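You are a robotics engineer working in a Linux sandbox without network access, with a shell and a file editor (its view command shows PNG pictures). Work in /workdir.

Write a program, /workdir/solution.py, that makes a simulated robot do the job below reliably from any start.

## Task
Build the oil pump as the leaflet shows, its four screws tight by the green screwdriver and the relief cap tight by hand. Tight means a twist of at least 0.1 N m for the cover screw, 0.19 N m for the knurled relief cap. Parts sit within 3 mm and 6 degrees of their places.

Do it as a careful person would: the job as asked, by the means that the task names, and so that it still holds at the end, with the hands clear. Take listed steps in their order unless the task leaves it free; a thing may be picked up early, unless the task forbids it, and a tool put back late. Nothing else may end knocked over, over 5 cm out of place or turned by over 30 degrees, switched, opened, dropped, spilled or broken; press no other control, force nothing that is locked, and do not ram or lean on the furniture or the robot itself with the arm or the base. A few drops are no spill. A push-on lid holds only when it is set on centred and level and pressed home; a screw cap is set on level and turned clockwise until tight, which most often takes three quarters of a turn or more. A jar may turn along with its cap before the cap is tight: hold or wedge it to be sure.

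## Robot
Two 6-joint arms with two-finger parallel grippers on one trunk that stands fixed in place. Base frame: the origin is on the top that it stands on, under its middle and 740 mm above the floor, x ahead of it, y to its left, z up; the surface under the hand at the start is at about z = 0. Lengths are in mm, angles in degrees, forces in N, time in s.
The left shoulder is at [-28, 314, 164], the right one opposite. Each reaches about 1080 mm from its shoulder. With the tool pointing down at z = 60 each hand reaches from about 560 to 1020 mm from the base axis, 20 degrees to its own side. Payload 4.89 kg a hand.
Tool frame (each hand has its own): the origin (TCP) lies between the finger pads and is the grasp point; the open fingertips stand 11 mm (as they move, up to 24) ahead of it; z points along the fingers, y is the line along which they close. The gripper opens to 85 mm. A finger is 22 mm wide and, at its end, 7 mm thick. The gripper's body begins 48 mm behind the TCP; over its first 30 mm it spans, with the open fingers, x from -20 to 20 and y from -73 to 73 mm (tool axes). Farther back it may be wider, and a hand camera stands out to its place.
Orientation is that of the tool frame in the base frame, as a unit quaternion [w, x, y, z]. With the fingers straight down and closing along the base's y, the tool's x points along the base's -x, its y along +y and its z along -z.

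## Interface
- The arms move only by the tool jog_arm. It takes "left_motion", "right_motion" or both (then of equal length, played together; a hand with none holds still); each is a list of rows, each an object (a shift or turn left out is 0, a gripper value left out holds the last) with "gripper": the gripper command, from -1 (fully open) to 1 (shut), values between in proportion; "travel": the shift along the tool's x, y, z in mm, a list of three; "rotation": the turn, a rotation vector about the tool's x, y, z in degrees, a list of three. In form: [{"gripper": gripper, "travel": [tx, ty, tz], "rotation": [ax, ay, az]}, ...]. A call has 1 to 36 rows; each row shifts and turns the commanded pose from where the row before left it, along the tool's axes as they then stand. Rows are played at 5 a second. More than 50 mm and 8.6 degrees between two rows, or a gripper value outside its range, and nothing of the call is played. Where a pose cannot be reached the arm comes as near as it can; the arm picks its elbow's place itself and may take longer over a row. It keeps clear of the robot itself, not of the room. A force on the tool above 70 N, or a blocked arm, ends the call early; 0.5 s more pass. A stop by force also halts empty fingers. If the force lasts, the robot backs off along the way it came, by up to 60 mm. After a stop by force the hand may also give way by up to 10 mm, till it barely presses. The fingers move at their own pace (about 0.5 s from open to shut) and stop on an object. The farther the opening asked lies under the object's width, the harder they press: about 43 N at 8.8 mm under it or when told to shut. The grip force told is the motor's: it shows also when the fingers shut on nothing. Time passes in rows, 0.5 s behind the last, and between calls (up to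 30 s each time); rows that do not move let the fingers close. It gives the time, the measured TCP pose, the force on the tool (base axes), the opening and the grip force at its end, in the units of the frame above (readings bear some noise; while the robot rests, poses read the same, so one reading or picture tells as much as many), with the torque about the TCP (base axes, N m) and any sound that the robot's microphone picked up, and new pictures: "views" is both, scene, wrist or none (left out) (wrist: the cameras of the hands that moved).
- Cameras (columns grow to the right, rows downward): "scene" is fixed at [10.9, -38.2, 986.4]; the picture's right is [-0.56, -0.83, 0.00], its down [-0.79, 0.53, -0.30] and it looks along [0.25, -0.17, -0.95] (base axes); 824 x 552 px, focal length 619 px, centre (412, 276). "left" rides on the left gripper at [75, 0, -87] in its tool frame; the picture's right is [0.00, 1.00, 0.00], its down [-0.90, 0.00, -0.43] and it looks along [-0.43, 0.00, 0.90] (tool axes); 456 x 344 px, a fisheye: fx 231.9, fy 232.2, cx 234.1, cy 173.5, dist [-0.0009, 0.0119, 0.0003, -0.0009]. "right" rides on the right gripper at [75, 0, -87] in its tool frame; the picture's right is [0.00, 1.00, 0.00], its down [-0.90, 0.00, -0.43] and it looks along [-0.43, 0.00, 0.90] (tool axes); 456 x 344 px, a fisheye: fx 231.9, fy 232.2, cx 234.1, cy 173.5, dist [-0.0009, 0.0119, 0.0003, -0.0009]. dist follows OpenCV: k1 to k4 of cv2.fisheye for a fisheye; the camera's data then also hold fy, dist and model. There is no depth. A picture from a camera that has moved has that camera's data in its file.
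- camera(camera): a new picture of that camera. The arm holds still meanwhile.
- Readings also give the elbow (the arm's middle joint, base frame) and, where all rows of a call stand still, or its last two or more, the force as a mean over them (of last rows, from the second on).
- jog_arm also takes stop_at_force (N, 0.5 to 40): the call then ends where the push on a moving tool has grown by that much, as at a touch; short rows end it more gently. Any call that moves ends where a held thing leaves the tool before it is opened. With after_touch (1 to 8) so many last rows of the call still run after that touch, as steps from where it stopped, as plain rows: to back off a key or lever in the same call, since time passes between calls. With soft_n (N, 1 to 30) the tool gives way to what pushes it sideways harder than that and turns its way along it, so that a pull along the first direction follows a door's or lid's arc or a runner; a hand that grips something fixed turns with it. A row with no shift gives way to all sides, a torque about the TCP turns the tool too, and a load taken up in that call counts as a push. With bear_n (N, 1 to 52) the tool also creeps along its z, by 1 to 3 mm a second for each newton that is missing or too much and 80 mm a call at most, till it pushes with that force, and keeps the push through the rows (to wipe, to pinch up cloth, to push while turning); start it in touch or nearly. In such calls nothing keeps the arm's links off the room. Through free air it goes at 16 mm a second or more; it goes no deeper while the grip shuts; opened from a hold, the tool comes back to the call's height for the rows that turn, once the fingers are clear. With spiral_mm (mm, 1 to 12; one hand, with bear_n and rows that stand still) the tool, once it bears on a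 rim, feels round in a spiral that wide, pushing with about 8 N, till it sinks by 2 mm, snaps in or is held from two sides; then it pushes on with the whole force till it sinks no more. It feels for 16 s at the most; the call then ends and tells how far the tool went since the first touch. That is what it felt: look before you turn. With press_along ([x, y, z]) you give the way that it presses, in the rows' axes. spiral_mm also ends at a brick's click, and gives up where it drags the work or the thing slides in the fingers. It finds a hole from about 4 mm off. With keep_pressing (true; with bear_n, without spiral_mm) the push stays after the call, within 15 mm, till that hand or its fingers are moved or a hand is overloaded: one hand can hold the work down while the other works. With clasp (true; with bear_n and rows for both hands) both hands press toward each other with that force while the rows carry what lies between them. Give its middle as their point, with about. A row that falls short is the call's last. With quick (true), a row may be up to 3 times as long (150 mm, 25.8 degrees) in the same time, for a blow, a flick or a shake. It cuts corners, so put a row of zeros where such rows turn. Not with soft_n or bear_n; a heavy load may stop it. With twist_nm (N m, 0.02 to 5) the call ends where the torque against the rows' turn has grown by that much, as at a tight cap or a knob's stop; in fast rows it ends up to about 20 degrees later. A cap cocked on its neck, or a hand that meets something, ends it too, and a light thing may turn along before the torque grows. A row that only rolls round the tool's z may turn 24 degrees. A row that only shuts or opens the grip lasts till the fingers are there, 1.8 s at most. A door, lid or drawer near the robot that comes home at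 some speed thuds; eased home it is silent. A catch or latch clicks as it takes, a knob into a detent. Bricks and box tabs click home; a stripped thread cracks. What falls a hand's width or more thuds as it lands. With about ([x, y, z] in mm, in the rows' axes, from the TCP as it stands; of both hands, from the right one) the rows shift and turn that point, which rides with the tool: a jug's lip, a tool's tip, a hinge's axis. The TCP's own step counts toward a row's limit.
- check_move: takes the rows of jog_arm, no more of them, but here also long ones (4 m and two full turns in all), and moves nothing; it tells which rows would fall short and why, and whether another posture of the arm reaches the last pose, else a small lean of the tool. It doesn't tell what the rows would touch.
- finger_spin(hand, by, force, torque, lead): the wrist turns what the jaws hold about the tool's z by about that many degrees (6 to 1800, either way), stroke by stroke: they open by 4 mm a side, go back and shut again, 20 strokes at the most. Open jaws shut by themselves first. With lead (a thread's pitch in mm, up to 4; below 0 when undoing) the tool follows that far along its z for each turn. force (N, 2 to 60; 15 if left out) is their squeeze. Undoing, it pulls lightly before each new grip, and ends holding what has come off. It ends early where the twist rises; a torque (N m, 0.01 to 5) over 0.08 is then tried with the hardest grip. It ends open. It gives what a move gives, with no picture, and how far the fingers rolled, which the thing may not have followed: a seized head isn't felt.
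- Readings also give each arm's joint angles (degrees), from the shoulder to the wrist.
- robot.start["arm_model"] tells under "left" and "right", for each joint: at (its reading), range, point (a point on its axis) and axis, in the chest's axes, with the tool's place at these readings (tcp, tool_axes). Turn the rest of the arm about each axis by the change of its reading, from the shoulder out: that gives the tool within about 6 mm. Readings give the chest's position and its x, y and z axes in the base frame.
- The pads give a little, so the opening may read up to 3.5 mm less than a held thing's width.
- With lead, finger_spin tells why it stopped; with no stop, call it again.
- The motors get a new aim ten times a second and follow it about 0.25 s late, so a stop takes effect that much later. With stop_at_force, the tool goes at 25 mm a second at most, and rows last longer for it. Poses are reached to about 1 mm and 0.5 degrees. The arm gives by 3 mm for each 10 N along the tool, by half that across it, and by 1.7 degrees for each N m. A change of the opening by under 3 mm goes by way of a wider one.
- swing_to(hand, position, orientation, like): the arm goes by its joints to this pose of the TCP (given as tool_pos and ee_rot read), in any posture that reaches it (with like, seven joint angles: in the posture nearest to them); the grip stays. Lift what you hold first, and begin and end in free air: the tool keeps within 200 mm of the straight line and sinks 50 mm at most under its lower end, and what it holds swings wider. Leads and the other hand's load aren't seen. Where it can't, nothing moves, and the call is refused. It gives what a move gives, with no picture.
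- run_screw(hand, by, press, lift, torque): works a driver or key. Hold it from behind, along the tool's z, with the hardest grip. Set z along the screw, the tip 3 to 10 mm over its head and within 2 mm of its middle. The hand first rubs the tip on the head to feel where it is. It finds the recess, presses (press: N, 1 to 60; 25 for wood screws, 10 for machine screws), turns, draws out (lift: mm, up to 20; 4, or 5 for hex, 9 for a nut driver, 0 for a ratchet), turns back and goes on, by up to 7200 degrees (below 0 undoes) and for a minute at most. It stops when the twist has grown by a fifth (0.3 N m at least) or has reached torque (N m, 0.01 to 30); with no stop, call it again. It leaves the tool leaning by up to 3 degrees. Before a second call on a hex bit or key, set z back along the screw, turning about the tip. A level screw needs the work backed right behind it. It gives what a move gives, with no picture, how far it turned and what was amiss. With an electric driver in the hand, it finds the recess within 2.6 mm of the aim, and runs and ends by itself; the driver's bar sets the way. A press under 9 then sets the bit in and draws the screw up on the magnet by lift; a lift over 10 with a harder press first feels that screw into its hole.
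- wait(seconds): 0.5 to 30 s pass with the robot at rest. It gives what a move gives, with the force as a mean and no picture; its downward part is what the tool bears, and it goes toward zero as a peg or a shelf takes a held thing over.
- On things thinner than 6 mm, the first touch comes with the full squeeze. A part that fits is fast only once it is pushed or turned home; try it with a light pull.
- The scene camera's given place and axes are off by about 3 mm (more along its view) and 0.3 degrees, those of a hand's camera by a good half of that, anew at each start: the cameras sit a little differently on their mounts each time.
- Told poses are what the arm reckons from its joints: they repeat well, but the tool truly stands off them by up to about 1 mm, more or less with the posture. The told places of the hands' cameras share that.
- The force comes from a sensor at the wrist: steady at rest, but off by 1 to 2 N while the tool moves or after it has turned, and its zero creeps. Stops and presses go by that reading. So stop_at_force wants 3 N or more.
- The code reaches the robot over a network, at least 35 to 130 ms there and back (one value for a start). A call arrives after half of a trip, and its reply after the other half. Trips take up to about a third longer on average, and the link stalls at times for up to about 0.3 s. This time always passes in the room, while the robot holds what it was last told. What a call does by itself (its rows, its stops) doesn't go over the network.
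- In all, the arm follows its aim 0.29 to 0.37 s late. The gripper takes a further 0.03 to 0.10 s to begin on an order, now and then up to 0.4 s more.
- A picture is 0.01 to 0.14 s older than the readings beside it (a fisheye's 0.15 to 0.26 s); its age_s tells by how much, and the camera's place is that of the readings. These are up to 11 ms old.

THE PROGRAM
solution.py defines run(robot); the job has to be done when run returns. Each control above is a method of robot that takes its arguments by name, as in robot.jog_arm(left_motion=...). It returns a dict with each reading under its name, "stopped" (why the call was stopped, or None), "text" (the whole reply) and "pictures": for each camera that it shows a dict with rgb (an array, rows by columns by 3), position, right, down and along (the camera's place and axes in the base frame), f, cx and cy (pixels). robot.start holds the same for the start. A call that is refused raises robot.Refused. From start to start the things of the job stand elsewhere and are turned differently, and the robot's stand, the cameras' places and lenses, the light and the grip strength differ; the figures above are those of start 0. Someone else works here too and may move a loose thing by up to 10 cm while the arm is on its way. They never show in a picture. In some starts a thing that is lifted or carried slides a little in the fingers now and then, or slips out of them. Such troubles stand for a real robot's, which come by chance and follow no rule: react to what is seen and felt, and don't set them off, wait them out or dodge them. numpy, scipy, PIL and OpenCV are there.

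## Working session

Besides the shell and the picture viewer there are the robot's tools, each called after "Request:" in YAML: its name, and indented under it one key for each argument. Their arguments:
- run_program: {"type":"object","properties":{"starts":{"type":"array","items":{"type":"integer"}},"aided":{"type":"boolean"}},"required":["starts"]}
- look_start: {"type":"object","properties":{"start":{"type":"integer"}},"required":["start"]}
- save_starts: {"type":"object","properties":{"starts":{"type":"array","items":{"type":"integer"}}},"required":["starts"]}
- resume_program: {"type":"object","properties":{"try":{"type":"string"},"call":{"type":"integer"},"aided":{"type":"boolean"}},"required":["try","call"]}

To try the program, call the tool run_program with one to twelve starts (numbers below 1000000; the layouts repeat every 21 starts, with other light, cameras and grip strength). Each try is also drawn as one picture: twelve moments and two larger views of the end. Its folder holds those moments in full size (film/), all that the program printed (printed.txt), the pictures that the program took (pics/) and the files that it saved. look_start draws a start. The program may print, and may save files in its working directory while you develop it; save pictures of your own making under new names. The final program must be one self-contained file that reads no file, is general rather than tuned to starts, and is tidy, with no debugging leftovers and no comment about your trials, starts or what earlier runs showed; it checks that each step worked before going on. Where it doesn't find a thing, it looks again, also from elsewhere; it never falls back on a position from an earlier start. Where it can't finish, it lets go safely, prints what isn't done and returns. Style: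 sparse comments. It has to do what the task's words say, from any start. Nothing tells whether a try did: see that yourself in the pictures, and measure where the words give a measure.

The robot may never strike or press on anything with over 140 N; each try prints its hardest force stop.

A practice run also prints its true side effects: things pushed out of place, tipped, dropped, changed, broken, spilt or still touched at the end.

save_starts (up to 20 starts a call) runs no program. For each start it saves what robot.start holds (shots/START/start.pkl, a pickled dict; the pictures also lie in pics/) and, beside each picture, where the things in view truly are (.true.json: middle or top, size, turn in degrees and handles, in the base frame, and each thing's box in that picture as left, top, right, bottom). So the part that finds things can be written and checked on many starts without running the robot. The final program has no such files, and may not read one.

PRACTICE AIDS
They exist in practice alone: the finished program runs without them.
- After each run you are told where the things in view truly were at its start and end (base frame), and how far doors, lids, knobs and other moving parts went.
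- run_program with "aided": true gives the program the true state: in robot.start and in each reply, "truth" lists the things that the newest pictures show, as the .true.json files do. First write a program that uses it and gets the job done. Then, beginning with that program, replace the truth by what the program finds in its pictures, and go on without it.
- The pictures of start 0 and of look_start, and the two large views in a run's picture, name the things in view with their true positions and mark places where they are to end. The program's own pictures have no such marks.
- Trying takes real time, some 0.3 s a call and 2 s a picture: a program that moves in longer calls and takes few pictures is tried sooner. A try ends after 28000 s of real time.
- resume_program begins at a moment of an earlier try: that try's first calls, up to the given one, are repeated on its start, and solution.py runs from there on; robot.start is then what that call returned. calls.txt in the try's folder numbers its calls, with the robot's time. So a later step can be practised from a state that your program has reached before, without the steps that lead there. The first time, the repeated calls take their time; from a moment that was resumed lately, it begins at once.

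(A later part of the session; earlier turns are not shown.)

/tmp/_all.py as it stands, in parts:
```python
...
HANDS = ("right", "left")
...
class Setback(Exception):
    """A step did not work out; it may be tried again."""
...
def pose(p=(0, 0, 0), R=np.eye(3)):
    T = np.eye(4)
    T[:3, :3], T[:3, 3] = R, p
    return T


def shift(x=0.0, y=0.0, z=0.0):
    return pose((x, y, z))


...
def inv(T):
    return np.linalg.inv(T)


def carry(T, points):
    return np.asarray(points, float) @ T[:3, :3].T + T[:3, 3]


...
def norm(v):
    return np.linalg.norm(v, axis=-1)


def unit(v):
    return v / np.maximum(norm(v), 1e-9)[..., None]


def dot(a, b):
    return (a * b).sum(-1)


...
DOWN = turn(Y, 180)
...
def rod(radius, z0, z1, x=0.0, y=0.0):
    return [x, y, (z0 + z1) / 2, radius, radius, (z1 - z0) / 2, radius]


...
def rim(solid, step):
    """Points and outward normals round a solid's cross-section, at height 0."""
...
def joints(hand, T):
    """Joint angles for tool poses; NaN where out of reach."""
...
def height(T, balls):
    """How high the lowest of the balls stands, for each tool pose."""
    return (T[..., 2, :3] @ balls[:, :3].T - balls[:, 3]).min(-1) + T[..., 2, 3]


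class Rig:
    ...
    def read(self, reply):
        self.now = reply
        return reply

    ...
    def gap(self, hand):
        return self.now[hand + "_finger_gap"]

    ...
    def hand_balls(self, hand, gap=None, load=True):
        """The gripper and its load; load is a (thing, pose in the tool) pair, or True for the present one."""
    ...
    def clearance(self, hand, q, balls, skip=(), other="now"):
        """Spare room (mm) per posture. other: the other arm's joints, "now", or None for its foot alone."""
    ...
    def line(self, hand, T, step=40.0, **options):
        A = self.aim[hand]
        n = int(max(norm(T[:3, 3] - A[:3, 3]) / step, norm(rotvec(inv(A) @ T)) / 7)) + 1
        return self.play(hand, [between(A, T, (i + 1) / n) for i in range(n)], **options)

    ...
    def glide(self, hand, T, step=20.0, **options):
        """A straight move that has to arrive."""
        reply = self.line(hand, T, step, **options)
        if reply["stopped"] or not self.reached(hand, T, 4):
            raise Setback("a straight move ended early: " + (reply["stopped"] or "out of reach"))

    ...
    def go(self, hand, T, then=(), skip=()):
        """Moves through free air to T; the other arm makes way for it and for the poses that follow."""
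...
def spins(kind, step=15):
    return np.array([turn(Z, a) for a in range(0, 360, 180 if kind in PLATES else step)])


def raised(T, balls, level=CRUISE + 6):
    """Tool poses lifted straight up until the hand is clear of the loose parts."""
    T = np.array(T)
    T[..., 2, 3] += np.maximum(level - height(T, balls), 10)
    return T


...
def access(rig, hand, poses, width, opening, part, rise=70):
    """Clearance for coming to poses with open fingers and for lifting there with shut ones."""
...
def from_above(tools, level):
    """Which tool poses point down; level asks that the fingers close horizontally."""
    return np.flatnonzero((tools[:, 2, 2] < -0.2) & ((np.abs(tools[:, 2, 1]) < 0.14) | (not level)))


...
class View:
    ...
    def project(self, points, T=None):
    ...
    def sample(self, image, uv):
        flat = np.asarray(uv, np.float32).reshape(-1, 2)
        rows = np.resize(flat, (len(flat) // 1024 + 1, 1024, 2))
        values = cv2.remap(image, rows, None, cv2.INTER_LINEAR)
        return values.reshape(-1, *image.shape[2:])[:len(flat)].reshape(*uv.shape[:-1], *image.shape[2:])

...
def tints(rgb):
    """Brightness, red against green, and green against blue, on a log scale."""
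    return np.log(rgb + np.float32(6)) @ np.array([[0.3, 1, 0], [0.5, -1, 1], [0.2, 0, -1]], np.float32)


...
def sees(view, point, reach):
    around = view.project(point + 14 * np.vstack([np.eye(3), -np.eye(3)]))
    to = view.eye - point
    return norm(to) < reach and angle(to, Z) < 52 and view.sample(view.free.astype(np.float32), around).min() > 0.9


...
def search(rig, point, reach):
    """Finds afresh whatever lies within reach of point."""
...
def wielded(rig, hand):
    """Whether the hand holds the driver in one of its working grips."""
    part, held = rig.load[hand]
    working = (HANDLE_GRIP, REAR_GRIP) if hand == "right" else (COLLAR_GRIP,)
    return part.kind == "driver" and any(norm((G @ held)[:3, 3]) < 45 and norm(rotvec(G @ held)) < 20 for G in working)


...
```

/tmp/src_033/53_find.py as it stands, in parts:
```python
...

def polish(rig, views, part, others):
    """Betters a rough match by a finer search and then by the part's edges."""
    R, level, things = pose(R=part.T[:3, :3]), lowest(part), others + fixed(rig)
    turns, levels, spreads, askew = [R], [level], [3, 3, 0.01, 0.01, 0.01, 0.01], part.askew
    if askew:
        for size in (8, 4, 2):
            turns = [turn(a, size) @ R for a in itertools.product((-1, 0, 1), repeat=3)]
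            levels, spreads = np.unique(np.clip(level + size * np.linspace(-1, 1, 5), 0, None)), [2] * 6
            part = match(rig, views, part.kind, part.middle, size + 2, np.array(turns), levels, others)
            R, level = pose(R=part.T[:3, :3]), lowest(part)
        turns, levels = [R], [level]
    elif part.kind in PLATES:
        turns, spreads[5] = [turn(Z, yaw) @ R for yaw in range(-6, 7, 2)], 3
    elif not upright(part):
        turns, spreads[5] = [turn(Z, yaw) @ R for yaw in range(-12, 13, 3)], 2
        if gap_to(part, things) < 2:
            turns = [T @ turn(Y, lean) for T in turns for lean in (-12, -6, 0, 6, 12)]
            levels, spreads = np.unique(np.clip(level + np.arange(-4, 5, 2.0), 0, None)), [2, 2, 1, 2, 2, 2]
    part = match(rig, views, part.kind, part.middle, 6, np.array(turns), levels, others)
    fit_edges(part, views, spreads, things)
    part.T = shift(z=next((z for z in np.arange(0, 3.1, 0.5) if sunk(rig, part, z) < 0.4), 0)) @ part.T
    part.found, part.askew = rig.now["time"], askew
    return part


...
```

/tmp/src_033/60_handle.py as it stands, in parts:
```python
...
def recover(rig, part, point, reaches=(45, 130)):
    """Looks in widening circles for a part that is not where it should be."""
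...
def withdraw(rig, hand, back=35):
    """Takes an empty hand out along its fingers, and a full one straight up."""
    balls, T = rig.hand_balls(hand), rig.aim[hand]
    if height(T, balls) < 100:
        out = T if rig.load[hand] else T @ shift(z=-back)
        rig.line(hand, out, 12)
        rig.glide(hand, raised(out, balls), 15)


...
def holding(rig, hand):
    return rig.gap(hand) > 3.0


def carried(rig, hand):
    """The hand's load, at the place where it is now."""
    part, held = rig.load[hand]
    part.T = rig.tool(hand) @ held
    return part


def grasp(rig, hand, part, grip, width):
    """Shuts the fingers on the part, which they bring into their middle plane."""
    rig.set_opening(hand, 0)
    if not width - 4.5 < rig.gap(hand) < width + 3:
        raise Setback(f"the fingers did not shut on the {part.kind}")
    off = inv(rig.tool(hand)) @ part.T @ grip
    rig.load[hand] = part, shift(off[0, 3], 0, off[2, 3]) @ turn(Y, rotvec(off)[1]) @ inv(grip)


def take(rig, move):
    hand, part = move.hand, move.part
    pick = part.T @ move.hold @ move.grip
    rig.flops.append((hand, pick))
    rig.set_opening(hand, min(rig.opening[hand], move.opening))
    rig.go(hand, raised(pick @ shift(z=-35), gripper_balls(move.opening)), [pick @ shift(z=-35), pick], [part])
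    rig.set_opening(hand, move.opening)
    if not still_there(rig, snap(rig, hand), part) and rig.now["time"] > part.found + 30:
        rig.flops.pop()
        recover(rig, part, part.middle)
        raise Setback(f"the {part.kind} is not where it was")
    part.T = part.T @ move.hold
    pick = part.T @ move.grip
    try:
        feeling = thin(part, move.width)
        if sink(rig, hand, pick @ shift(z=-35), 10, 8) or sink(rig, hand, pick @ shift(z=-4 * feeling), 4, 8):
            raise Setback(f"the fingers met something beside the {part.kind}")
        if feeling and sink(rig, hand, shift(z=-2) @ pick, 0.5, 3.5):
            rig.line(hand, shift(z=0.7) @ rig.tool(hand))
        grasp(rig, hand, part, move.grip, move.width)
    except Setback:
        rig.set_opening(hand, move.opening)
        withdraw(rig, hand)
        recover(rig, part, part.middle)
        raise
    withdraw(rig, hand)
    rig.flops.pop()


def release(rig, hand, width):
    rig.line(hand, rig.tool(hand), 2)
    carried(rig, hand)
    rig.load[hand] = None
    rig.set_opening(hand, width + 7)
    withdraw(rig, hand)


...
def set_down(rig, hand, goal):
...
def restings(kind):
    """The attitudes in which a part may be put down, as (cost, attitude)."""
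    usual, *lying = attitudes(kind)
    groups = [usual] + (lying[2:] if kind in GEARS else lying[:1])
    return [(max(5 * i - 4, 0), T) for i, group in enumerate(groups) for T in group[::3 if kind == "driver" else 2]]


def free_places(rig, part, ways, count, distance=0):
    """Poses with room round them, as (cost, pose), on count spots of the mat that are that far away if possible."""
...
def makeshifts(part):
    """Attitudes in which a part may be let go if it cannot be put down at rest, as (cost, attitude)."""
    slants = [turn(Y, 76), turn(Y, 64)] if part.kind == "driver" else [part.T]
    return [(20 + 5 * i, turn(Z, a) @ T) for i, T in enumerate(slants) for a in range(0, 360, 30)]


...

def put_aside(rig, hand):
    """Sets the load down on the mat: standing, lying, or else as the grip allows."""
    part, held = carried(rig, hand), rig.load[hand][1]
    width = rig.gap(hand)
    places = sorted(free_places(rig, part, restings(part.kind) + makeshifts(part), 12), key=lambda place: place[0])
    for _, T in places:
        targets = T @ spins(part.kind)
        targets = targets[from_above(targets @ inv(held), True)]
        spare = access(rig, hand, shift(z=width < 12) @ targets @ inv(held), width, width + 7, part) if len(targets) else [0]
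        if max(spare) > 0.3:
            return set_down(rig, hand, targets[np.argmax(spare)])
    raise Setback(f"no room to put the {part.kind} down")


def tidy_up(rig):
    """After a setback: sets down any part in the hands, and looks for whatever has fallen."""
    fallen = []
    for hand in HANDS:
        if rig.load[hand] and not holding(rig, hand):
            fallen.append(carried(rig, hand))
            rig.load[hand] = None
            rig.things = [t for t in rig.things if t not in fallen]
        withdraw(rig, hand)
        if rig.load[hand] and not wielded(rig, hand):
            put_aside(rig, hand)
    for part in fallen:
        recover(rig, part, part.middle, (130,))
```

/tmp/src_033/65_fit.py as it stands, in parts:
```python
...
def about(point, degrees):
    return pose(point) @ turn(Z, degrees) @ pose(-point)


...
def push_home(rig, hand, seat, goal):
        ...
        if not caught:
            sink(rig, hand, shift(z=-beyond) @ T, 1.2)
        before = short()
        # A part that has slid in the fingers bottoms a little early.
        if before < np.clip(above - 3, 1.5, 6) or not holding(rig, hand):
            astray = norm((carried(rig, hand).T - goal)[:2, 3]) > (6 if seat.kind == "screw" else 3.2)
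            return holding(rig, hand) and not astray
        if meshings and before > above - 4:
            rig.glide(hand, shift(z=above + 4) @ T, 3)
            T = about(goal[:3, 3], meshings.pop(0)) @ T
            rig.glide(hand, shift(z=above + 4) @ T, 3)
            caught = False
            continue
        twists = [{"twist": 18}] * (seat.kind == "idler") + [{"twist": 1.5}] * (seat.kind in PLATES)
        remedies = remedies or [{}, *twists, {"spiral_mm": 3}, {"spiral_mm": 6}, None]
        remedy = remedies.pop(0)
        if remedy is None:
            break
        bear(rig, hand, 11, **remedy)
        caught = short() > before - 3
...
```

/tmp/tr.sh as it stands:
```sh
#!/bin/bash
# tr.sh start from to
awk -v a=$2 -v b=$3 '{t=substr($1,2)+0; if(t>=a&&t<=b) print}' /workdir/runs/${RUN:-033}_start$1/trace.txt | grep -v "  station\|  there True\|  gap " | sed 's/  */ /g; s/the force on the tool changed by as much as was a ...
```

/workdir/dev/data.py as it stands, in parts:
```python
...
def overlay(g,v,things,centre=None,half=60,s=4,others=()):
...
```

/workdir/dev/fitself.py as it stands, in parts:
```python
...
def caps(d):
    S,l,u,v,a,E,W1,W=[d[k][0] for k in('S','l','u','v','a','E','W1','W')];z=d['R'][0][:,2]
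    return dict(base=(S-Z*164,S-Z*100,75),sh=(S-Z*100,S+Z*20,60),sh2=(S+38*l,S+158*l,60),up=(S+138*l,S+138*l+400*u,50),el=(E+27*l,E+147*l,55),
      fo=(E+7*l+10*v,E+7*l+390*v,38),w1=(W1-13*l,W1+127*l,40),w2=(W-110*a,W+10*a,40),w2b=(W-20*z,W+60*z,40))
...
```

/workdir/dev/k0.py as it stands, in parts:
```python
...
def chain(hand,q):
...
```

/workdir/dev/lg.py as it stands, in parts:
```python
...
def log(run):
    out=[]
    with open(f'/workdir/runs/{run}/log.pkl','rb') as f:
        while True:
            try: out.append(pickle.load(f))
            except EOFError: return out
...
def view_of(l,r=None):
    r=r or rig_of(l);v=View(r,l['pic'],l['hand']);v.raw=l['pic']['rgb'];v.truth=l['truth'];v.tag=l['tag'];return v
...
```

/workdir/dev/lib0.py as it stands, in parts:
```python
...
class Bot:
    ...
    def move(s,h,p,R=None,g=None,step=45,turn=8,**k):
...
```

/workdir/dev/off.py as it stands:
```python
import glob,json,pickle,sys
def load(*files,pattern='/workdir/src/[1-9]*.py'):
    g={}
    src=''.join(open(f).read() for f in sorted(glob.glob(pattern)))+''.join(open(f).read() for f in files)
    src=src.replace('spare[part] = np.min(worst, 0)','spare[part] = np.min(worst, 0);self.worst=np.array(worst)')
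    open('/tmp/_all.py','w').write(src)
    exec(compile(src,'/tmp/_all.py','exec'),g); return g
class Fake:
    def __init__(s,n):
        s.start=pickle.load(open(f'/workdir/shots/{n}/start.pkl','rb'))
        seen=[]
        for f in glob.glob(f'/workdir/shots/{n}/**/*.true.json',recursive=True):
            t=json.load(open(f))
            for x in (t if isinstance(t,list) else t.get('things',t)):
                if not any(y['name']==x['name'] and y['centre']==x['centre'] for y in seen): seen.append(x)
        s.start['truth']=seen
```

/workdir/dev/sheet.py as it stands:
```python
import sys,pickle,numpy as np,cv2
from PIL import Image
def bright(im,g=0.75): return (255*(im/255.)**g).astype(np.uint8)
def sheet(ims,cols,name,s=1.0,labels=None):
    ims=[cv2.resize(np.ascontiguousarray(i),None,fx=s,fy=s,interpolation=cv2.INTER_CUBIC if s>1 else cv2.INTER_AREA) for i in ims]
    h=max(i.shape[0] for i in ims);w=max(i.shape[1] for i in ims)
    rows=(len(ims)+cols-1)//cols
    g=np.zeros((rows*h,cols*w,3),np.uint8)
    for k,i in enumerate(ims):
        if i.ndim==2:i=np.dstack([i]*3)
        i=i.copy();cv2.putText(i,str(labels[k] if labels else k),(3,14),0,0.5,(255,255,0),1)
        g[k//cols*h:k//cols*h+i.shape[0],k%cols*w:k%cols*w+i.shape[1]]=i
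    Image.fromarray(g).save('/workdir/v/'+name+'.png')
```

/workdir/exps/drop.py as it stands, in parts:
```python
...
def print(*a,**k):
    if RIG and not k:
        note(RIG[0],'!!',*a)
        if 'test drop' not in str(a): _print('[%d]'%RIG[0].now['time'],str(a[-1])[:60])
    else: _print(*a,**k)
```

```bash
cd /workdir && /tmp/tr.sh 47 480 720 200 | head -30; echo; /tmp/tr.sh 41 1940 2100 200 | head -20; echo; grep -n -B8 -m1 "no room" runs/033_start9/trace.txt | sed 's/  */ /g' | cut -c1-200; cat dev/lg.py
```

```text
[502 p54 c235] sink tool [-11 77 34] row 13: touch
[513 p54 c243] DROP dowel [ 32 62 137] gap 0
[513 p54 c243] !! setback: stopped on the way: test drop
[547 p59 c259] searched [ 11 61 137] 130 [('cover', [108, 44, 6], 0, 0.87), ('housing', [123, 171, 9], 0, 0.85), ('idler', [-91, 84, 19], 89, 0.66), ('dowel', [-11, 96, 4], 90, 0.88)]
[547 p59 c259] TAKE idler [-91 84 18] tilt 89 right cost 19 w37/53 pitch 144 to [-149 -116 18] 89
[592 p60 c270] !! setback: no free way
[596 p60 c273] !! setback: no free way
[601 p60 c276] !! setback: no free way
[605 p60 c279] !! setback: no free way
[607 p60 c280] !! setback: no free way
[607 p60 c280] FAILED fit the dowel at (0, -45)
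[610 p60 c281] !! setback: no free way
[612 p60 c282] !! setback: no free way
[612 p60 c282] TAKE housing [122 170 8] tilt 0 right cost 2 w58/74 pitch 12 to [ 0. 0. 28.] 0
[622 p60 c287] DROP idler [125. 171 125] gap 0
[622 p60 c287] !! setback: stopped on the way: test drop
[647 p65 c305] searched [123 161 101] 130 [('housing', [123, 171, 9], 0, 0.84), ('cover', [107, 44, 6], 0, 0.78), ('drive', [206, 250, 33], 0, 0.64), ('bush', [120, 283, 10], 0, 0.64), ('idler', [231,
[647 p65 c305] TAKE housing [122 170 8] tilt 0 left cost 3 w58/74 pitch 12 to [ 0. 0. 28.] 0
[699 p66 c320] DROP housing [53. 47 92] gap 0
[699 p66 c320] !! setback: stopped on the way: test drop

[1951 p147 c905] hover idler gap 12 true-belief [-0 -0 -1. ] tilt 1
[1955 p147 c906] sink [ 0 -16 46] row 12: touch
[1956 p147 c907] !! setback: a straight move ended early: out of reach
[1958 p147 c909] !! setback: a straight move ended early: out of reach
[1958 p147 c909] FAILED fit the idler at (0, -16)
[1963 p148 c914] hover idler gap 12 true-belief [-0 -0 -0] tilt 1
[1971 p148 c916] sink [110 -21 0] row 14: touch
[1988 p151 c930] searched [110 -21. 26. ] 45 [('idler', [110, -20, 25], 0, 0.52)]
[1988 p151 c930] TAKE cover [-127 25 6. ] tilt 0 right cost 9 w58/67 pitch 23 to [-0. 0. 46.] 0
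[2017 p153 c943] hover cover gap 58 true-belief [ -0 -3 -10] tilt 22
[2026 p153 c948] DROP cover [-0 0 77] gap 0
[2026 p153 c948] sink [-0 0 77] 
[2037 p153 c955] sink tool [ 0 -0 79. ] row 15: touch
[2038 p153 c957] proud cover -0
[2038 p153 c957] DONE cover
[2038 p153 c957] TAKE bush [ 95 -87 10. ] tilt 0 right cost 1 w25/41 pitch 0 to [-0. 16. 47.] 0
[2055 p155 c970] hover bush gap 25 true-belief [ 0 -0 -0] tilt 0
[2064 p155 c975] DROP bush [-0 15 76] gap 0
[2064 p155 c975] sink [-0 15 76] 
[2072 p155 c982] sink tool [ -0 16 102] row 6: touch

109-[2668 p330 c1227] station [-0.2 -0.3 -0. ]
110-[2671 p330 c1229] sink [ 0.5 -0.2 93.4] row 5: touch
111-[2673 p330 c1230] bear (11,) {} [ 1.1 0.4 91. ] 
112-[2678 p330 c1231] bear (11,) {'twist': 1.5} [ 1.6 0.3 89.2] 
113-[2695 p330 c1232] bear (11,) {'spiral_mm': 3} [ 2.8 1.6 87.7] the right tool went since the first touch: [1.3, 1.1, -1.4]
114-[2712 p330 c1233] bear (11,) {'spiral_mm': 6} [ 3.7 -4.5 85.7] the right tool went since the first touch: [0.8, -5.8, -2.0]
115-[2712 p330 c1233] !! setback: the cover does not go in
116-[2716 p330 c1235] DROP cover [ 3.6 -4.6 85.8] gap 0.0
117:[2717 p330 c1236] !! setback: no room to put the cover down
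import sys,time,pickle,glob;sys.path.insert(0,'/workdir/dev')
from data import *
g=load('/workdir/dev/exp.py');globals().update(g);np.set_printoptions(precision=1,suppress=True,linewidth=200)
cv2.setNumThreads(1)
def log(run):
    out=[]
    with open(f'/workdir/runs/{run}/log.pkl','rb') as f:
        while True:
            try: out.append(pickle.load(f))
            except EOFError: return out
def rig_of(l):
    r=Rig(Still(l['now']));r.station=l['station'];r.mount=l['mount'];r.things=[];r.opening=l['opening'];r.aim=l['aim']
    for k,T,b,q in l['things']:
        t=Thing(k,T);t.built=b;t.quality=q;t.found=0;r.things.append(t)
    r.load={h:x and (r.things[x[0]],x[1]) for h,x in l['load'].items()}
    return r
def view_of(l,r=None):
    r=r or rig_of(l);v=View(r,l['pic'],l['hand']);v.raw=l['pic']['rgb'];v.truth=l['truth'];v.tag=l['tag'];return v
def true_near(l,kind,p):
    c=[t for t in truth_things(l['truth'] or []) if t.kind==kind]
    return min(c,key=lambda t:norm(t.middle-p)) if c else None
```

```bash
cd /workdir && python3 - <<'E'
import glob,re,collections
d=collections.defaultdict(list)
for f in glob.glob('runs/0[23]*_start*/trace.txt'):
    w=None
    for l in open(f):
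        m=re.search(r'TAKE (\w+) .* w(\d+)/\d+ pitch (\d+)',l)
        if m: w=(m[1],int(m[2]),int(m[3])>90)
        m=re.search(r'\]   gap ([\d.]+) off',l)
        if m and w: d[w].append(float(m[1]));w=None
import numpy as np
for k in sorted(d):
    v=np.sort(d[k]);print(k,len(v),v[:4],v[-4:])
E
ls runs | tail -30 | tr '\n' ' '; cat /tmp/t4.py; cat /tmp/t9.py; cat /tmp/sheet.py
```

```text
('bush', 25, False) 99 [23.9 23.9 23.9 23.9] [26.1 26.1 26.1 26.1]
('cap', 32, False) 35 [28.8 29.3 29.7 29.9] [31.7 31.7 31.7 31.7]
('cover', 58, False) 68 [57.9 57.9 57.9 57.9] [58.1 58.1 58.1 58.1]
('dowel', 8, False) 111 [7.9 7.9 7.9 7.9] [ 8.2  8.2  8.2 10.5]
('drive', 12, False) 63 [11.5 11.5 11.5 11.5] [12.2 12.2 12.2 12.2]
('drive', 37, False) 1 [38.] [38.]
('drive', 37, True) 3 [38.  38.  38.2] [38.  38.  38.2]
('driver', 25, False) 1 [24.4] [24.4]
('driver', 33, False) 53 [29.4 30.  30.1 30.1] [34.  34.  34.3 34.3]
('driver', 33, True) 4 [30.1 33.3 33.6 34.1] [30.1 33.3 33.6 34.1]
('housing', 12, False) 2 [11.2 11.3] [11.2 11.3]
('housing', 58, False) 84 [57.9 57.9 57.9 57.9] [58.1 58.1 58.1 58.1]
('idler', 12, False) 69 [11.5 11.5 11.5 11.5] [12.2 12.2 12.2 12.2]
('idler', 37, True) 13 [36.6 37.2 38.  38. ] [38.1 38.1 38.1 38.5]
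('piston', 14, False) 49 [12.  12.  13.4 13.5] [14.1 14.1 14.1 14.4]
('screw', 6, False) 5 [4.8 4.8 4.9 5. ] [4.8 4.9 5.  5. ]
('screw', 11, False) 183 [ 9.5  9.9 10.2 10.2] [10.9 10.9 10.9 10.9]
('spring', 13, False) 38 [11.9 12.2 12.2 12.3] [13.3 13.3 13.3 13.3]
031_start29 031_start31 031_start34 031_start35 031_start39 031_start40 032_start41 032_start42 032_start43 032_start44 032_start45 032_start46 032_start47 032_start48 032_start49 032_start50 032_start51 032_start52 033_start0 033_start10 033_start12 033_start14 033_start16 033_start18 033_start19 033_start2 033_start41 033_start47 033_start50 033_start9 import sys;sys.path.insert(0,'/workdir/dev')
from lg import *
L=log(sys.argv[1]);sel=list(range(int(sys.argv[2]),int(sys.argv[3])));kind=sys.argv[4]
r=rig_of(L[sel[-1]]);ls=[L[i] for i in sel]
nxt=rig_of(L[min(sel[-1]+1,len(L)-1)]);r.station=nxt.station;r.mount=nxt.mount;r.things=nxt.things
vs=[view_of(l) for l in ls]
for v in vs: v.T=v.told@r.mount[v.hand]
tr=[t for l in ls for t in l['truth'] or [] if NAMES.get(t['name'])==kind] if 0 else [t for l in ls for t in l['truth'] or [] if kind in t['name']]
print(tr[-1],carry(inv(r.station),tr[-1]['centre']))
c=np.array(tr[-1]['centre'],float)
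om=g['match'];op=g['polish'];C=[]
def m(rig,views,k,centre,reach,turns,levels,others):
    p=om(rig,views,k,centre,reach,turns,levels,others)
    if reach>6 and p.quality>.1: print('  ',k,len(views),levels,carry(inv(r.station),p.middle),int(angle(p.axis,Z)),int(heading(p.axis)),'%.0f %.2f'%(p.score,p.quality),'gap %.1f low %.1f'%(gap_to(p,fixed(r)),lowest(p)))
    return p
def po(*a):
    p=op(*a);C.append((p,a[1]));print('POL',p.kind,carry(inv(r.station),p.middle),int(angle(p.axis,Z)),int(heading(p.axis)),'%.0f %.2f'%(p.score,p.quality),'gap %.1f low %.1f'%(gap_to(p,fixed(r)),lowest(p)));return p
g['match']=m;g['polish']=po
n=len(r.things);discover(r,vs,c[:2]-(110 if "driver" in kind else 45),c[:2]+(110 if "driver" in kind else 45))
if C:
    p,near=C[0];ims=[overlay(g,v,[p],half=60,s=4) for v in near];ims+=[ims[0]*0]*(6-len(ims))
    cv2.imwrite('/tmp/o.png',np.vstack([np.hstack(ims[:3]),np.hstack(ims[3:6])])[...,::-1])
if len(sys.argv)>5:
    r.load={h:None for h in HANDS}
    seat=next(s for s in PUMP+VALVE if s.kind==kind)
    t=time.time();m,direct=next_move(r,seat);print(m.part.kind,m.hand,m.cost,m.width,m.opening,angle(m.grip[:3,2],-Z),direct,time.time()-t, (m.part.T@m.hold@m.grip)[:3,2:].T)
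"""replay all searches/surveys after the first survey"""
import sys;sys.path.insert(0,'/workdir/dev')
from lg import *
def groups_of(L):
    groups=[]
    for i,l in enumerate(L):
        t='survey' if 'survey' in l['tag'] else 'search' if 'search' in l['tag'] else None
        if t:
            if groups and groups[-1][1][-1]==i-1 and groups[-1][0]==t and len(L[i-1]['things'])==len(l['things']): groups[-1][1].append(i)
            else: groups.append((t,[i]))
    return groups
if __name__=='__main__':
  for run in sys.argv[1:]:
    L=log(run)
    for t,sel in groups_of(L)[1:7]:
        ls=[L[i] for i in sel[:45]];r=rig_of(ls[-1])
        if any(r.load.values()): continue
        vs=[view_of(l) for l in ls]
        r.lost={k:0 for k in COUNTS if missing(r,k)}
        c=r.station[:2,3];r.things=fixed(r)+[t for t in loose(r) if np.abs(t.middle[:2]-c).max()>130];old=list(r.things)
        t0=time.time();om=g['missing'];g['missing']=lambda rig,k:om(rig,k) and (k!='driver') 
        discover(r,vs,c-130,c+130);g['missing']=om
        tr=[t for l in ls for t in truth_things(l['truth'] or [])]
        print(run,t,sel[0],len(sel),'built',sum(t.built for t in r.things),list(r.lost),'%.0fs'%(time.time()-t0),flush=True)
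        for t in loose(r):
            if t in old: continue
            d=min([norm(t.middle-u.middle) for u in tr if u.kind==t.kind],default=999)
            if d>4 or t.askew: print('   WRONG' if d>4 else '   askew',t.kind,carry(inv(r.station),t.middle),int(angle(t.axis,Z)),'%.2f'%t.quality,int(d),t.askew)
import sys,glob,cv2,numpy as np
run=sys.argv[1];ims=[]
for n in sys.argv[2:]:
    f=glob.glob(f'/workdir/runs/{run}/pics/{int(n):03d}_*.png')[0]
    im=cv2.resize(cv2.imread(f),None,fx=1.5,fy=1.5,interpolation=cv2.INTER_CUBIC);cv2.putText(im,f.split('/')[-1],(5,20),0,.6,(0,255,255),2);ims.append(im)
while len(ims)%2: ims.append(ims[0]*0)
cv2.imwrite('/tmp/o.png',np.vstack([np.hstack(ims[i:i+2]) for i in range(0,len(ims),2)]))
```

```bash
cd /workdir && export OMP_NUM_THREADS=1 && cat dev/data.py && cat > /tmp/cap1.py <<'E'
import sys;sys.path.insert(0,'/workdir/dev')
from lg import *
out=[]
for run in sorted(glob.glob('/workdir/runs/033_start*')):
    run=run.split('/')[-1];L=log(run);seen=collections.Counter()
    for i,l in enumerate(L):
        for t in l['truth'] or []:
            if 'cap' in t['name'] and t['tilt']>30 and not any(l['load'].values()):
                v=view_of(l);c=np.array(t['centre'],float)
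                if norm(v.eye-c)<215 and sees(v,c,300):
                    out.append((run,i,t['tilt'],t['yaw'],c,norm(v.eye-c)))
pickle.dump(out,open('/tmp/caps.pkl','wb'))
print(collections.Counter((o[0],int(o[2]),tuple(np.round(o[4]/10).astype(int).tolist())) for o in out))
E
python3 /tmp/cap1.py
```

```text
import pickle,sys,numpy as np
sys.path.insert(0,'/workdir/dev')
from sheet import *
from off import *
SETS={12:'020_start12',0:'021_start0',4:'021_start4',14:'021_start14',16:'021_start16',18:'021_start18',19:'021_start19'}
def data(n): return pickle.load(open(f'/workdir/runs/{SETS[n]}/data.pkl','rb'))
class Still:
    def __init__(s,now): s.start=now
def views_of(g,d,sel=lambda l:True,mount=None):
    out=[]
    for l in d['log']:
        if not sel(l): continue
        r=g['Rig'](Still(l['now']))
        if mount: r.mount=mount
        v=g['View'](r,l['pic'],l['hand']); v.raw=l["pic"]["rgb"]; v.tag=l['tag']; v.truth=l['truth']; v.now=l['now']; out.append(v)
    return out
ST={12:(300,-387),0:(300,-187),4:(300,-487),14:(250,-587),16:(250,-487),18:(250,-437),19:(300,-187)}
def overlay(g,v,things,centre=None,half=60,s=4,others=()):
    c=v.project(np.array(centre if centre is not None else things[0].middle));x0,y0=np.round(c).astype(int)-half
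    M=np.array([[s,0,(-x0+.5)*s-.5],[0,s,(-y0+.5)*s-.5]],float)
    im=cv2.warpAffine(bright(v.raw),M,(2*half*s,2*half*s),flags=cv2.INTER_CUBIC)
    for t in things:
        p,_=g['edges'](t,v.eye,others)
        for u in v.project(p)@M[:,:2].T+M[:,2]:
            cv2.circle(im,(int(round(u[0])),int(round(u[1]))),0 if s<3 else 1,(255,0,255),-1)
    return im
Counter({('033_start2', 180, (41, -53, 2)): 23, ('033_start2', 180, (40, -67, 2)): 1})
```

```bash
cd /workdir && export OMP_NUM_THREADS=1 && grep -h "DROP cap\|'cap'" runs/033_start*/trace.txt | sed 's/  */ /g' | grep -o "DROP cap.*\|('cap'[^)]*)" | awk '{printf "%s | ", $0}' | cut -c1-1500; cat > /tmp/cap2.py <<'E'
import sys;sys.path.insert(0,'/workdir/dev')
from lg import *
out=pickle.load(open('/tmp/caps.pkl','rb'));L=log('033_start2');ims=[]
for o in out[:24:4]:
    v=view_of(L[o[1]]);ims.append(overlay(g,v,[],o[4],half=36,s=4))
n=0
for i,l in enumerate(L):
    for t in l['truth'] or []:
        if 'cap' in t['name'] and t['tilt']<3 and n<6 and not any(l['load'].values()):
            v=view_of(l);c=np.array(t['centre'],float)
            if norm(v.eye-c)<235 and sees(v,c,300): ims.append(overlay(g,v,[],c,half=36,s=4));n+=1;last=t
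print(last)
ims+=[ims[0]*0]*(12-len(ims))
cv2.imwrite('/tmp/o.png',np.vstack([np.hstack(ims[i:i+6]) for i in (0,6)])[...,::-1])
E
python3 /tmp/cap2.py
```

```text
DROP cap [ 90.4 -220. 56.9] gap 0.0 | ('cap', [94.0, -212.0, 20.0], 0, 0.83) | ('cap', [94.0, -212.0, 20.0], 0, 0.83) | ('cap', [95.0, -213.0, 20.0], 0, 0.78) | ('cap', [89.0, -215.0, 20.0], 0, 0.83) | ('cap', [90.0, -216.0, 20.0], 0, 0.82) | ('cap', [148.0, -40.0, 20.0], 0, 0.81) | ('cap', [149.0, -40.0, 20.0], 0, 0.81) | ('cap', [189.0, 30.0, 19.0], 0, 0.77) | ('cap', [67.0, -98.0, 19.0], 0, 0.81) | ('cap', [66.0, -99.0, 19.0], 0, 0.64) | ('cap', [66.0, -99.0, 19.0], 0, 0.82) | ('cap', [67.0, -98.0, 19.0], 0, 0.77) | DROP cap [ 0.1 -92.6 47.8] gap 31.7 | ('cap', [81.0, -95.0, 19.0], 0, 0.83) | ('cap', [80.0, -95.0, 19.0], 0, 0.81) | ('cap', [81.0, -95.0, 19.0], 0, 0.74) | ('cap', [81.0, -95.0, 19.0], 0, 0.72) | ('cap', [81.0, -94.0, 19.0], 0, 0.82) | DROP cap [ -0.2 -91.9 82.7] gap 0.0 | ('cap', [118.0, -63.0, 19.0], 0, 0.82) | DROP cap [ -0.2 -92.1 86.3] gap 0.0 | ('cap', [86.0, -50.0, 19.0], 0, 0.81) | ('cap', [86.0, -50.0, 19.0], 0, 0.77) | ('cap', [86.0, -50.0, 19.0], 0, 0.79) | ('cap', [86.0, -50.0, 19.0], 0, 0.78) | ('cap', [86.0, -50.0, 19.0], 0, 0.8) | ('cap', [86.0, -50.0, 19.0], 0, 0.78) | ('cap', [86.0, -50.0, 19.0], 0, 0.78) | ('cap', [86.0, -50.0, 19.0], 0, 0.78) | ('cap', [86.0, -50.0, 19.0], 0, 0.79) | ('cap', [86.0, -50.0, 19.0], 0, 0.8) | ('cap', [56.0, 4.0, 19.0], 0, 0.63) | ('cap', [56.0, 4.0, 19.0], 0, 0.65) | ('cap', [56.0, 4.0, 19.0], 0, 0.71) | DROP cap [ 26.4 -57.7 91.4] gap 0.0 | ('cap', [96.0, -179.0, 19.0], 0, 0.61) | ('cap', [108.0, -40.0, 19.0],
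{'name': 'knurled relief cap', 'centre': [357.0, -484.0, 19.0], 'size': [32.0, 32.0, 38.0], 'yaw': 115.0, 'tilt': 0, 'foot_top_z': [0.0, 38.0]}
```

View /tmp/o.png

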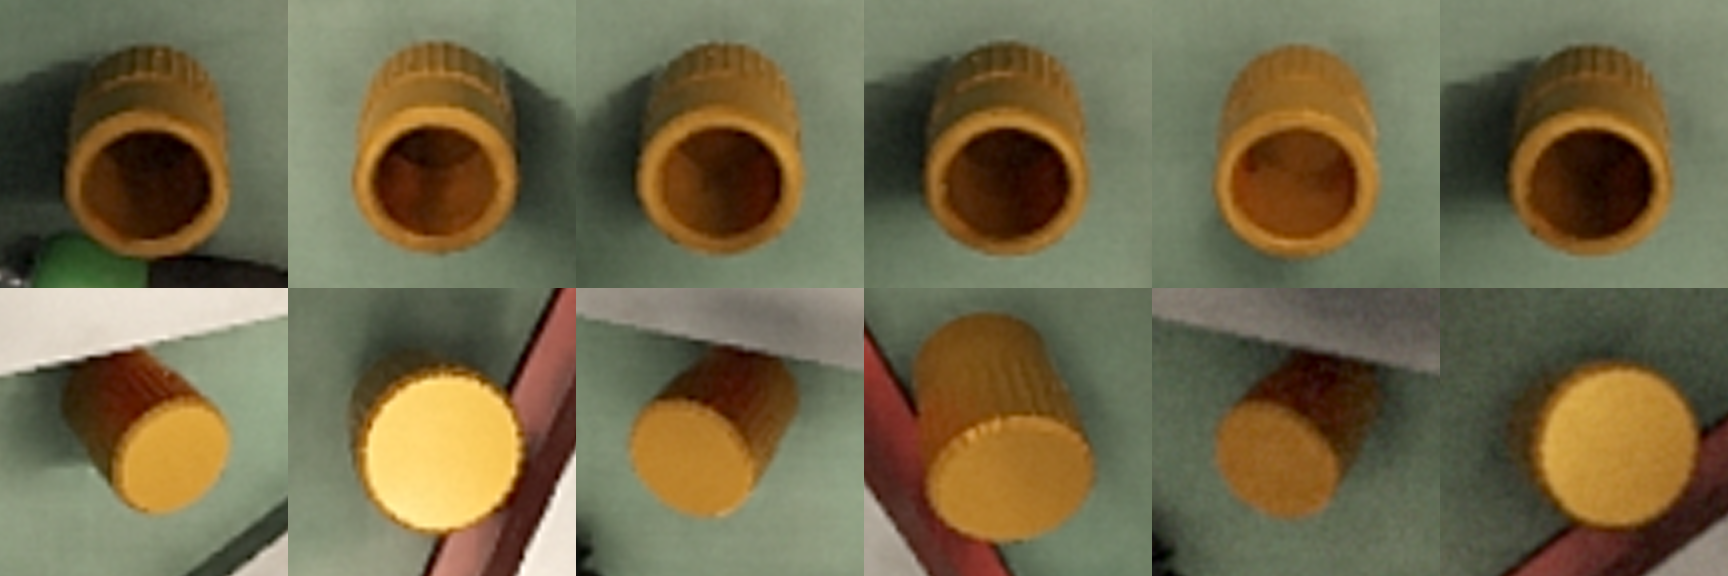

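```bash
cd /workdir && export OMP_NUM_THREADS=1 && cat mk.sh && python3 - <<'E'
import re
def sub(f,a,b):
    s=open(f).read();assert s.count(a)==1,(f,a,s.count(a));open(f,'w').write(s.replace(a,b))
F='src/53_find.py';H='src/60_handle.py';T='src/65_fit.py'
sub(F,'''def polish(rig, views, part, others):''','''def openness(views, T):
    """How plainly the views show the cap's mouth at the foot of this pose."""
    rim_and_bore = carry(T, np.multiply.outer((13, 8), rim(rod(1, 0, 0), 0.3)[0]))
    total = 0
    for view in views:
        outer, inner = tints(view.sample(view.rgb, view.project(rim_and_bore)))[..., 0]
        total += max(dot(unit(T[:3, 3] - view.eye), T[:3, 2]) - 0.25, 0) * (np.median(np.abs(outer - inner)) - 0.13)
    return total


def polish(rig, views, part, others):''')
sub(F,'''    part.found, part.askew = rig.now["time"], askew
''','''    if part.kind == "cap":
        part.T = max(part.T, part.T @ shift(z=part.length) @ DOWN, key=lambda T: openness(views, T))
    part.found, part.askew = rig.now["time"], askew
''')
sub(H,'''        rig.glide(hand, raised(out, balls), 15)
''','''        if rig.line(hand, raised(out, balls), 15)["stopped"]:
            raise Setback("the hand is caught")
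''')
sub(H,'''    if not width - 4.5 < rig.gap(hand) < width + 3:''','''    if not -min(1.5 + 0.1 * width, 4.5) < rig.gap(hand) - width < 1.2 + 0.06 * width:''')
sub(H,'''    part.T = part.T @ move.hold
    pick = part.T @ move.grip
''','''    part.T = part.origin = part.T @ move.hold
    pick = part.T @ move.grip
''')
sub(H,'''def put_aside(rig, hand):
    """Sets the load down on the mat: standing, lying, or else as the grip allows."""
    part, held = carried(rig, hand), rig.load[hand][1]
    width = rig.gap(hand)
    places = sorted(free_places(rig, part, restings(part.kind) + makeshifts(part), 12), key=lambda place: place[0])
    for _, T in places:
        targets = T @ spins(part.kind)
        targets = targets[from_above(targets @ inv(held), True)]
        spare = access(rig, hand, shift(z=width < 12) @ targets @ inv(held), width, width + 7, part) if len(targets) else [0]
        if max(spare) > 0.3:
            return set_down(rig, hand, targets[np.argmax(spare)])
    raise Setback(f"no room to put the {part.kind} down")


def tidy_up(rig):
    """After a setback: sets down any part in the hands, and looks for whatever has fallen."""
    fallen = []
    for hand in HANDS:
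        if rig.load[hand] and not holding(rig, hand):
            fallen.append(carried(rig, hand))
            rig.load[hand] = None
            rig.things = [t for t in rig.things if t not in fallen]
        withdraw(rig, hand)
        if rig.load[hand] and not wielded(rig, hand):
            put_aside(rig, hand)
    for part in fallen:
        recover(rig, part, part.middle, (130,))''','''def asides(rig, hand):
    """Poses on the mat, apart from each other, in which the present grip can leave the load."""
    part, held = carried(rig, hand), rig.load[hand][1]
    width, offered = rig.gap(hand), []
    for _, T in sorted(free_places(rig, part, restings(part.kind) + makeshifts(part), 12), key=lambda place: place[0]):
        targets = T @ spins(part.kind)
        targets = targets[from_above(targets @ inv(held), False)]
        if len(targets) and all(norm(T[:2, 3] - p) > 70 for p in offered):
            spare = access(rig, hand, shift(z=width < 12) @ targets @ inv(held), width, width + 7, part)
            if spare.max() > 0.3:
                offered.append(T[:2, 3])
                yield targets[spare.argmax()]


def let_down(rig, hand):
    """Lowers the load on the spot, as far as the arm has room, and lets it go."""
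    part, T = rig.load[hand][0], rig.aim[hand]
    poses = np.array([shift(z=-depth) @ T for depth in np.arange(0, max(height(T, rig.hand_balls(hand)), 0) + 5, 4)])
    spare = rig.clearance(hand, joints(hand, poses), rig.hand_balls(hand, load=None))
    rig.line(hand, poses[np.argmax(np.r_[spare[1:], -99] < min(spare[0], 0))], 5, stop_at_force=6)
    release(rig, hand, rig.gap(hand))
    recover(rig, part, part.middle, (130,))


def put_aside(rig, hand):
    """Sets the load down: on the mat, or else where it came from, or else right here."""
    for goal in itertools.chain(itertools.islice(asides(rig, hand), 3), [rig.load[hand][0].origin]):
        try:
            return set_down(rig, hand, goal)
        except Setback:
            if not (rig.load[hand] and holding(rig, hand)):
                raise
            withdraw(rig, hand)
    let_down(rig, hand)


def tidy_up(rig):
    """After a setback: sets down any part in the hands, and looks for whatever has fallen."""
    fallen = []
    for hand in HANDS:
        try:
            withdraw(rig, hand)
        except Setback:
            if rig.load[hand]:
                fallen.append(carried(rig, hand))
                release(rig, hand, rig.gap(hand))
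        if rig.load[hand] and not holding(rig, hand):
            fallen.append(carried(rig, hand))
            rig.load[hand] = None
        rig.things = [t for t in rig.things if t not in fallen]
    for hand in HANDS:
        if rig.load[hand] and not wielded(rig, hand):
            put_aside(rig, hand)
    for part in fallen:
        recover(rig, part, part.middle, (130,))''')
sub(T,'''            rig.glide(hand, shift(z=above + 4) @ T, 3)
            T = about(goal[:3, 3], meshings.pop(0)) @ T
            rig.glide(hand, shift(z=above + 4) @ T, 3)
''','''            clear = shift(z=max(above, before) + 4)
            rig.glide(hand, clear @ T, 3)
            T = about(goal[:3, 3], meshings.pop(0)) @ T
            rig.glide(hand, clear @ T, 3)
''')
E
./mk.sh /dev/null; cat > /tmp/cap3.py <<'E'
import sys;sys.path.insert(0,'/workdir/dev')
from lg import *
res=collections.defaultdict(list)
for run in ['033_start2','033_start0','033_start9','033_start41','033_start47','033_start14','033_start16']:
    L=log(run)
    for i,l in enumerate(L):
        for t in l['truth'] or []:
            if 'cap' in t['name'] and not any(l['load'].values()):
                c=np.array(t['centre'],float)
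                if norm(np.array(l['pic']['position'])-c)<300:
                    v=view_of(l)
                    if sees(v,c,300):
                        T=pose(c+19*Z)@DOWN;w=dot(unit(T[:3,3]-v.eye),T[:3,2])-.25
                        res[run,int(t['tilt'])>90].append(openness([v],T)/w+.13)
for k,v in res.items(): print(k,len(v),np.round(100*np.percentile(v,[0,10,50,90,100])))
E
python3 /tmp/cap3.py
```

```text
#!/bin/bash
# experiment build: library + dev logging + given body
cd /workdir; cat src/[1-7]*.py dev/log.py $1 > solution.py; python3 -c "import ast;ast.parse(open('solution.py').read())"
('033_start2', False) 50 [ 1.  2.  4.  5. 10.]
('033_start2', True) 26 [ 83.  97. 161. 224. 249.]
('033_start0', False) 57 [ 2.  3.  4.  6. 12.]
('033_start9', False) 88 [ 1.  2.  4.  7. 16.]
('033_start41', False) 99 [ 1.  2.  3.  7. 34.]
('033_start47', False) 76 [2. 2. 3. 6. 7.]
('033_start14', False) 69 [1. 2. 4. 7. 8.]
('033_start16', False) 31 [ 1.  2.  3.  6. 10.]
```

```bash
cd /workdir && python3 - <<'E'
def sub(f,a,b):
    s=open(f).read();assert s.count(a)==1,(f,a,s.count(a));open(f,'w').write(s.replace(a,b))
F='src/53_find.py';H='src/60_handle.py'
sub(F,"- inner)) - 0.13)","- inner)) - 0.25)")
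sub(H,'''        if rig.line(hand, raised(out, balls), 15)["stopped"]:
            raise Setback("the hand is caught")
''','''        stopped = rig.line(hand, raised(out, balls), 15)["stopped"]
        if stopped:
            raise Setback("stopped while lifting: " + stopped)
''')
sub(H,'''            if rig.load[hand]:
                fallen.append(carried(rig, hand))
                release(''','''            if rig.load[hand] and not wielded(rig, hand):
                fallen.append(carried(rig, hand))
                release(''')
E
./mk.sh /dev/null; /tmp/tr.sh 2 0 900 250 | cut -c1-250 | head -24; echo; /tmp/tr.sh 0 280 900 250 | head -24
```

```text
[228 p37 c125] survey [ 300 -487 -0] extra {} missing {} real 480
[228 p37 c125] TAKE dowel [ -40. -172 24] tilt 0 right cost 1 w8/24 pitch 11 to [ 0. 45. 16] 0
[277 p39 c138] hover dowel gap 7 true-belief [ 0 -0 0. ] tilt 0
[286 p39 c143] DROP dowel [ 1. 45. 32] gap 0
[286 p39 c143] sink [ 1. 45. 32] 
[297 p39 c150] sink tool [-0 44 80] row 13: touch
[299 p39 c152] proud dowel -1
[299 p39 c152] DONE dowel
[299 p39 c152] TAKE dowel [ -40 -210 24] tilt 0 right cost 0 w8/24 pitch 0 to [ 0. -45. 16] 0
[315 p41 c165] hover dowel gap 7 true-belief [ 0 -0 0. ] tilt 0
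[322 p41 c168] DROP dowel [ -0 -45 51. ] gap 0
[322 p41 c168] sink [ -0 -45 51. ] 
[334 p41 c177] proud dowel -5
[358 p46 c193] searched [ -0. -45. 31] 130 [('cap', [56, 4, 19], 0, 0.63), ('idler', [127, -55, 26], 0, 0.25), ('piston', [-91, -65, 11], 0, 0.76)]
[535 p75 c286] survey [ 300 -487 -0] extra {} missing {} real 940
[535 p75 c286] !! setback: the dowel is not in its seat
[535 p75 c286] TAKE spring [ -53 -315 13] tilt 0 right cost 4 w13/22 pitch 0 to [ 90. -220. 0] 0
[592 p77 c300] hover spring gap 12 true-belief [ 0 0 -0] tilt 0
[596 p77 c302] DROP spring [ 90. -220. 100] gap 0
[596 p77 c302] sink [ 90. -220. 100] 
[596 p77 c302] !! setback: the load has slipped out
[618 p81 c315] searched [ 90. -220. 113] 130 [('driver', [131, -204, 12], 86, 0.61), ('screw', [20, -211, 24], 0, 0.63), ('screw', [20, -249, 24], 0, 0.55), ('spring', [80, -233, 6], 90, 0.63)]
[618 p81 c315] DRAG dowel [ -78 -387 4. ] tilt 89
[618 p81 c315] DRAGGED dowel False

[282 p40 c146] searched [110 192 124] 130 [('cover', [156, 65, 7], 0, 0.78), ('drive', [116, 192, 34], 0, 0.59)]
[282 p40 c146] TAKE dowel [ -40 -173. 24] tilt 0 left cost 1 w8/24 pitch 0 to [ 0. 45. 16] 0
[316 p41 c160] DROP dowel [ -2 -51 99] gap 0
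[316 p41 c160] !! setback: stopped on the way: test drop
[351 p47 c179] searched [ -2 -51 120] 130 [('bush', [-121, -51, 11], 0, 0.62), ('spring', [-131, -134, 14], 0, 0), ('screw', [88, -158, 21], 0, 0.83), ('screw', [93, -114, 21], 0, 0.77), ('dowel', [-2, -51, 49], 0, 0.03)]
[351 p47 c179] TAKE dowel [ -1 -51 48] tilt 0 right cost 1 w8/24 pitch 0 to [110. -40. 0] 0
[387 p48 c184] there False true-belief [ 0 -1 1. ] tilt 0
[403 p51 c194] searched [ -1 -51 48] 45 [('dowel', [-1, -51, 49], 0, 0.08)]
[403 p51 c194] !! setback: the dowel is not where it was
[410 p51 c196] TAKE dowel [ -1 -51 48] tilt 0 right cost 1 w8/24 pitch 0 to [110. -40. 0] 0
[420 p52 c201] there False true-belief [ 0 -1. 1. ] tilt 0
[430 p53 c209] hover dowel gap 8 true-belief [-0 -0 0] tilt 0
[438 p53 c211] sink [110 -39 0] row 15: touch
[456 p56 c225] searched [110 -39 20] 45 [('dowel', [110, -40, 21], 0, 0.22)]
[456 p56 c225] TAKE dowel [109 -40. 21. ] tilt 0 right cost 0 w8/24 pitch 0 to [ 0. 45. 16] 0
[478 p58 c238] hover dowel gap 8 true-belief [-0 -0 0] tilt 0
[485 p58 c241] sink [ 0 44 27] row 7: touch
[486 p58 c242] bear (11,) {} [ 0 44 16] 
[487 p58 c243] sink [ 0 44 16] row 2: touch
[497 p58 c250] sink tool [ 0 44 81] row 13: touch
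[499 p58 c252] proud dowel -0
[499 p58 c252] DONE dowel
[499 p58 c252] TAKE dowel [ -40 -211. 24] tilt 0 left cost 1 w8/24 pitch 0 to [ 0. -45. 16] 0
[526 p59 c266] DROP dowel [ -6 -114 97] gap 0
```

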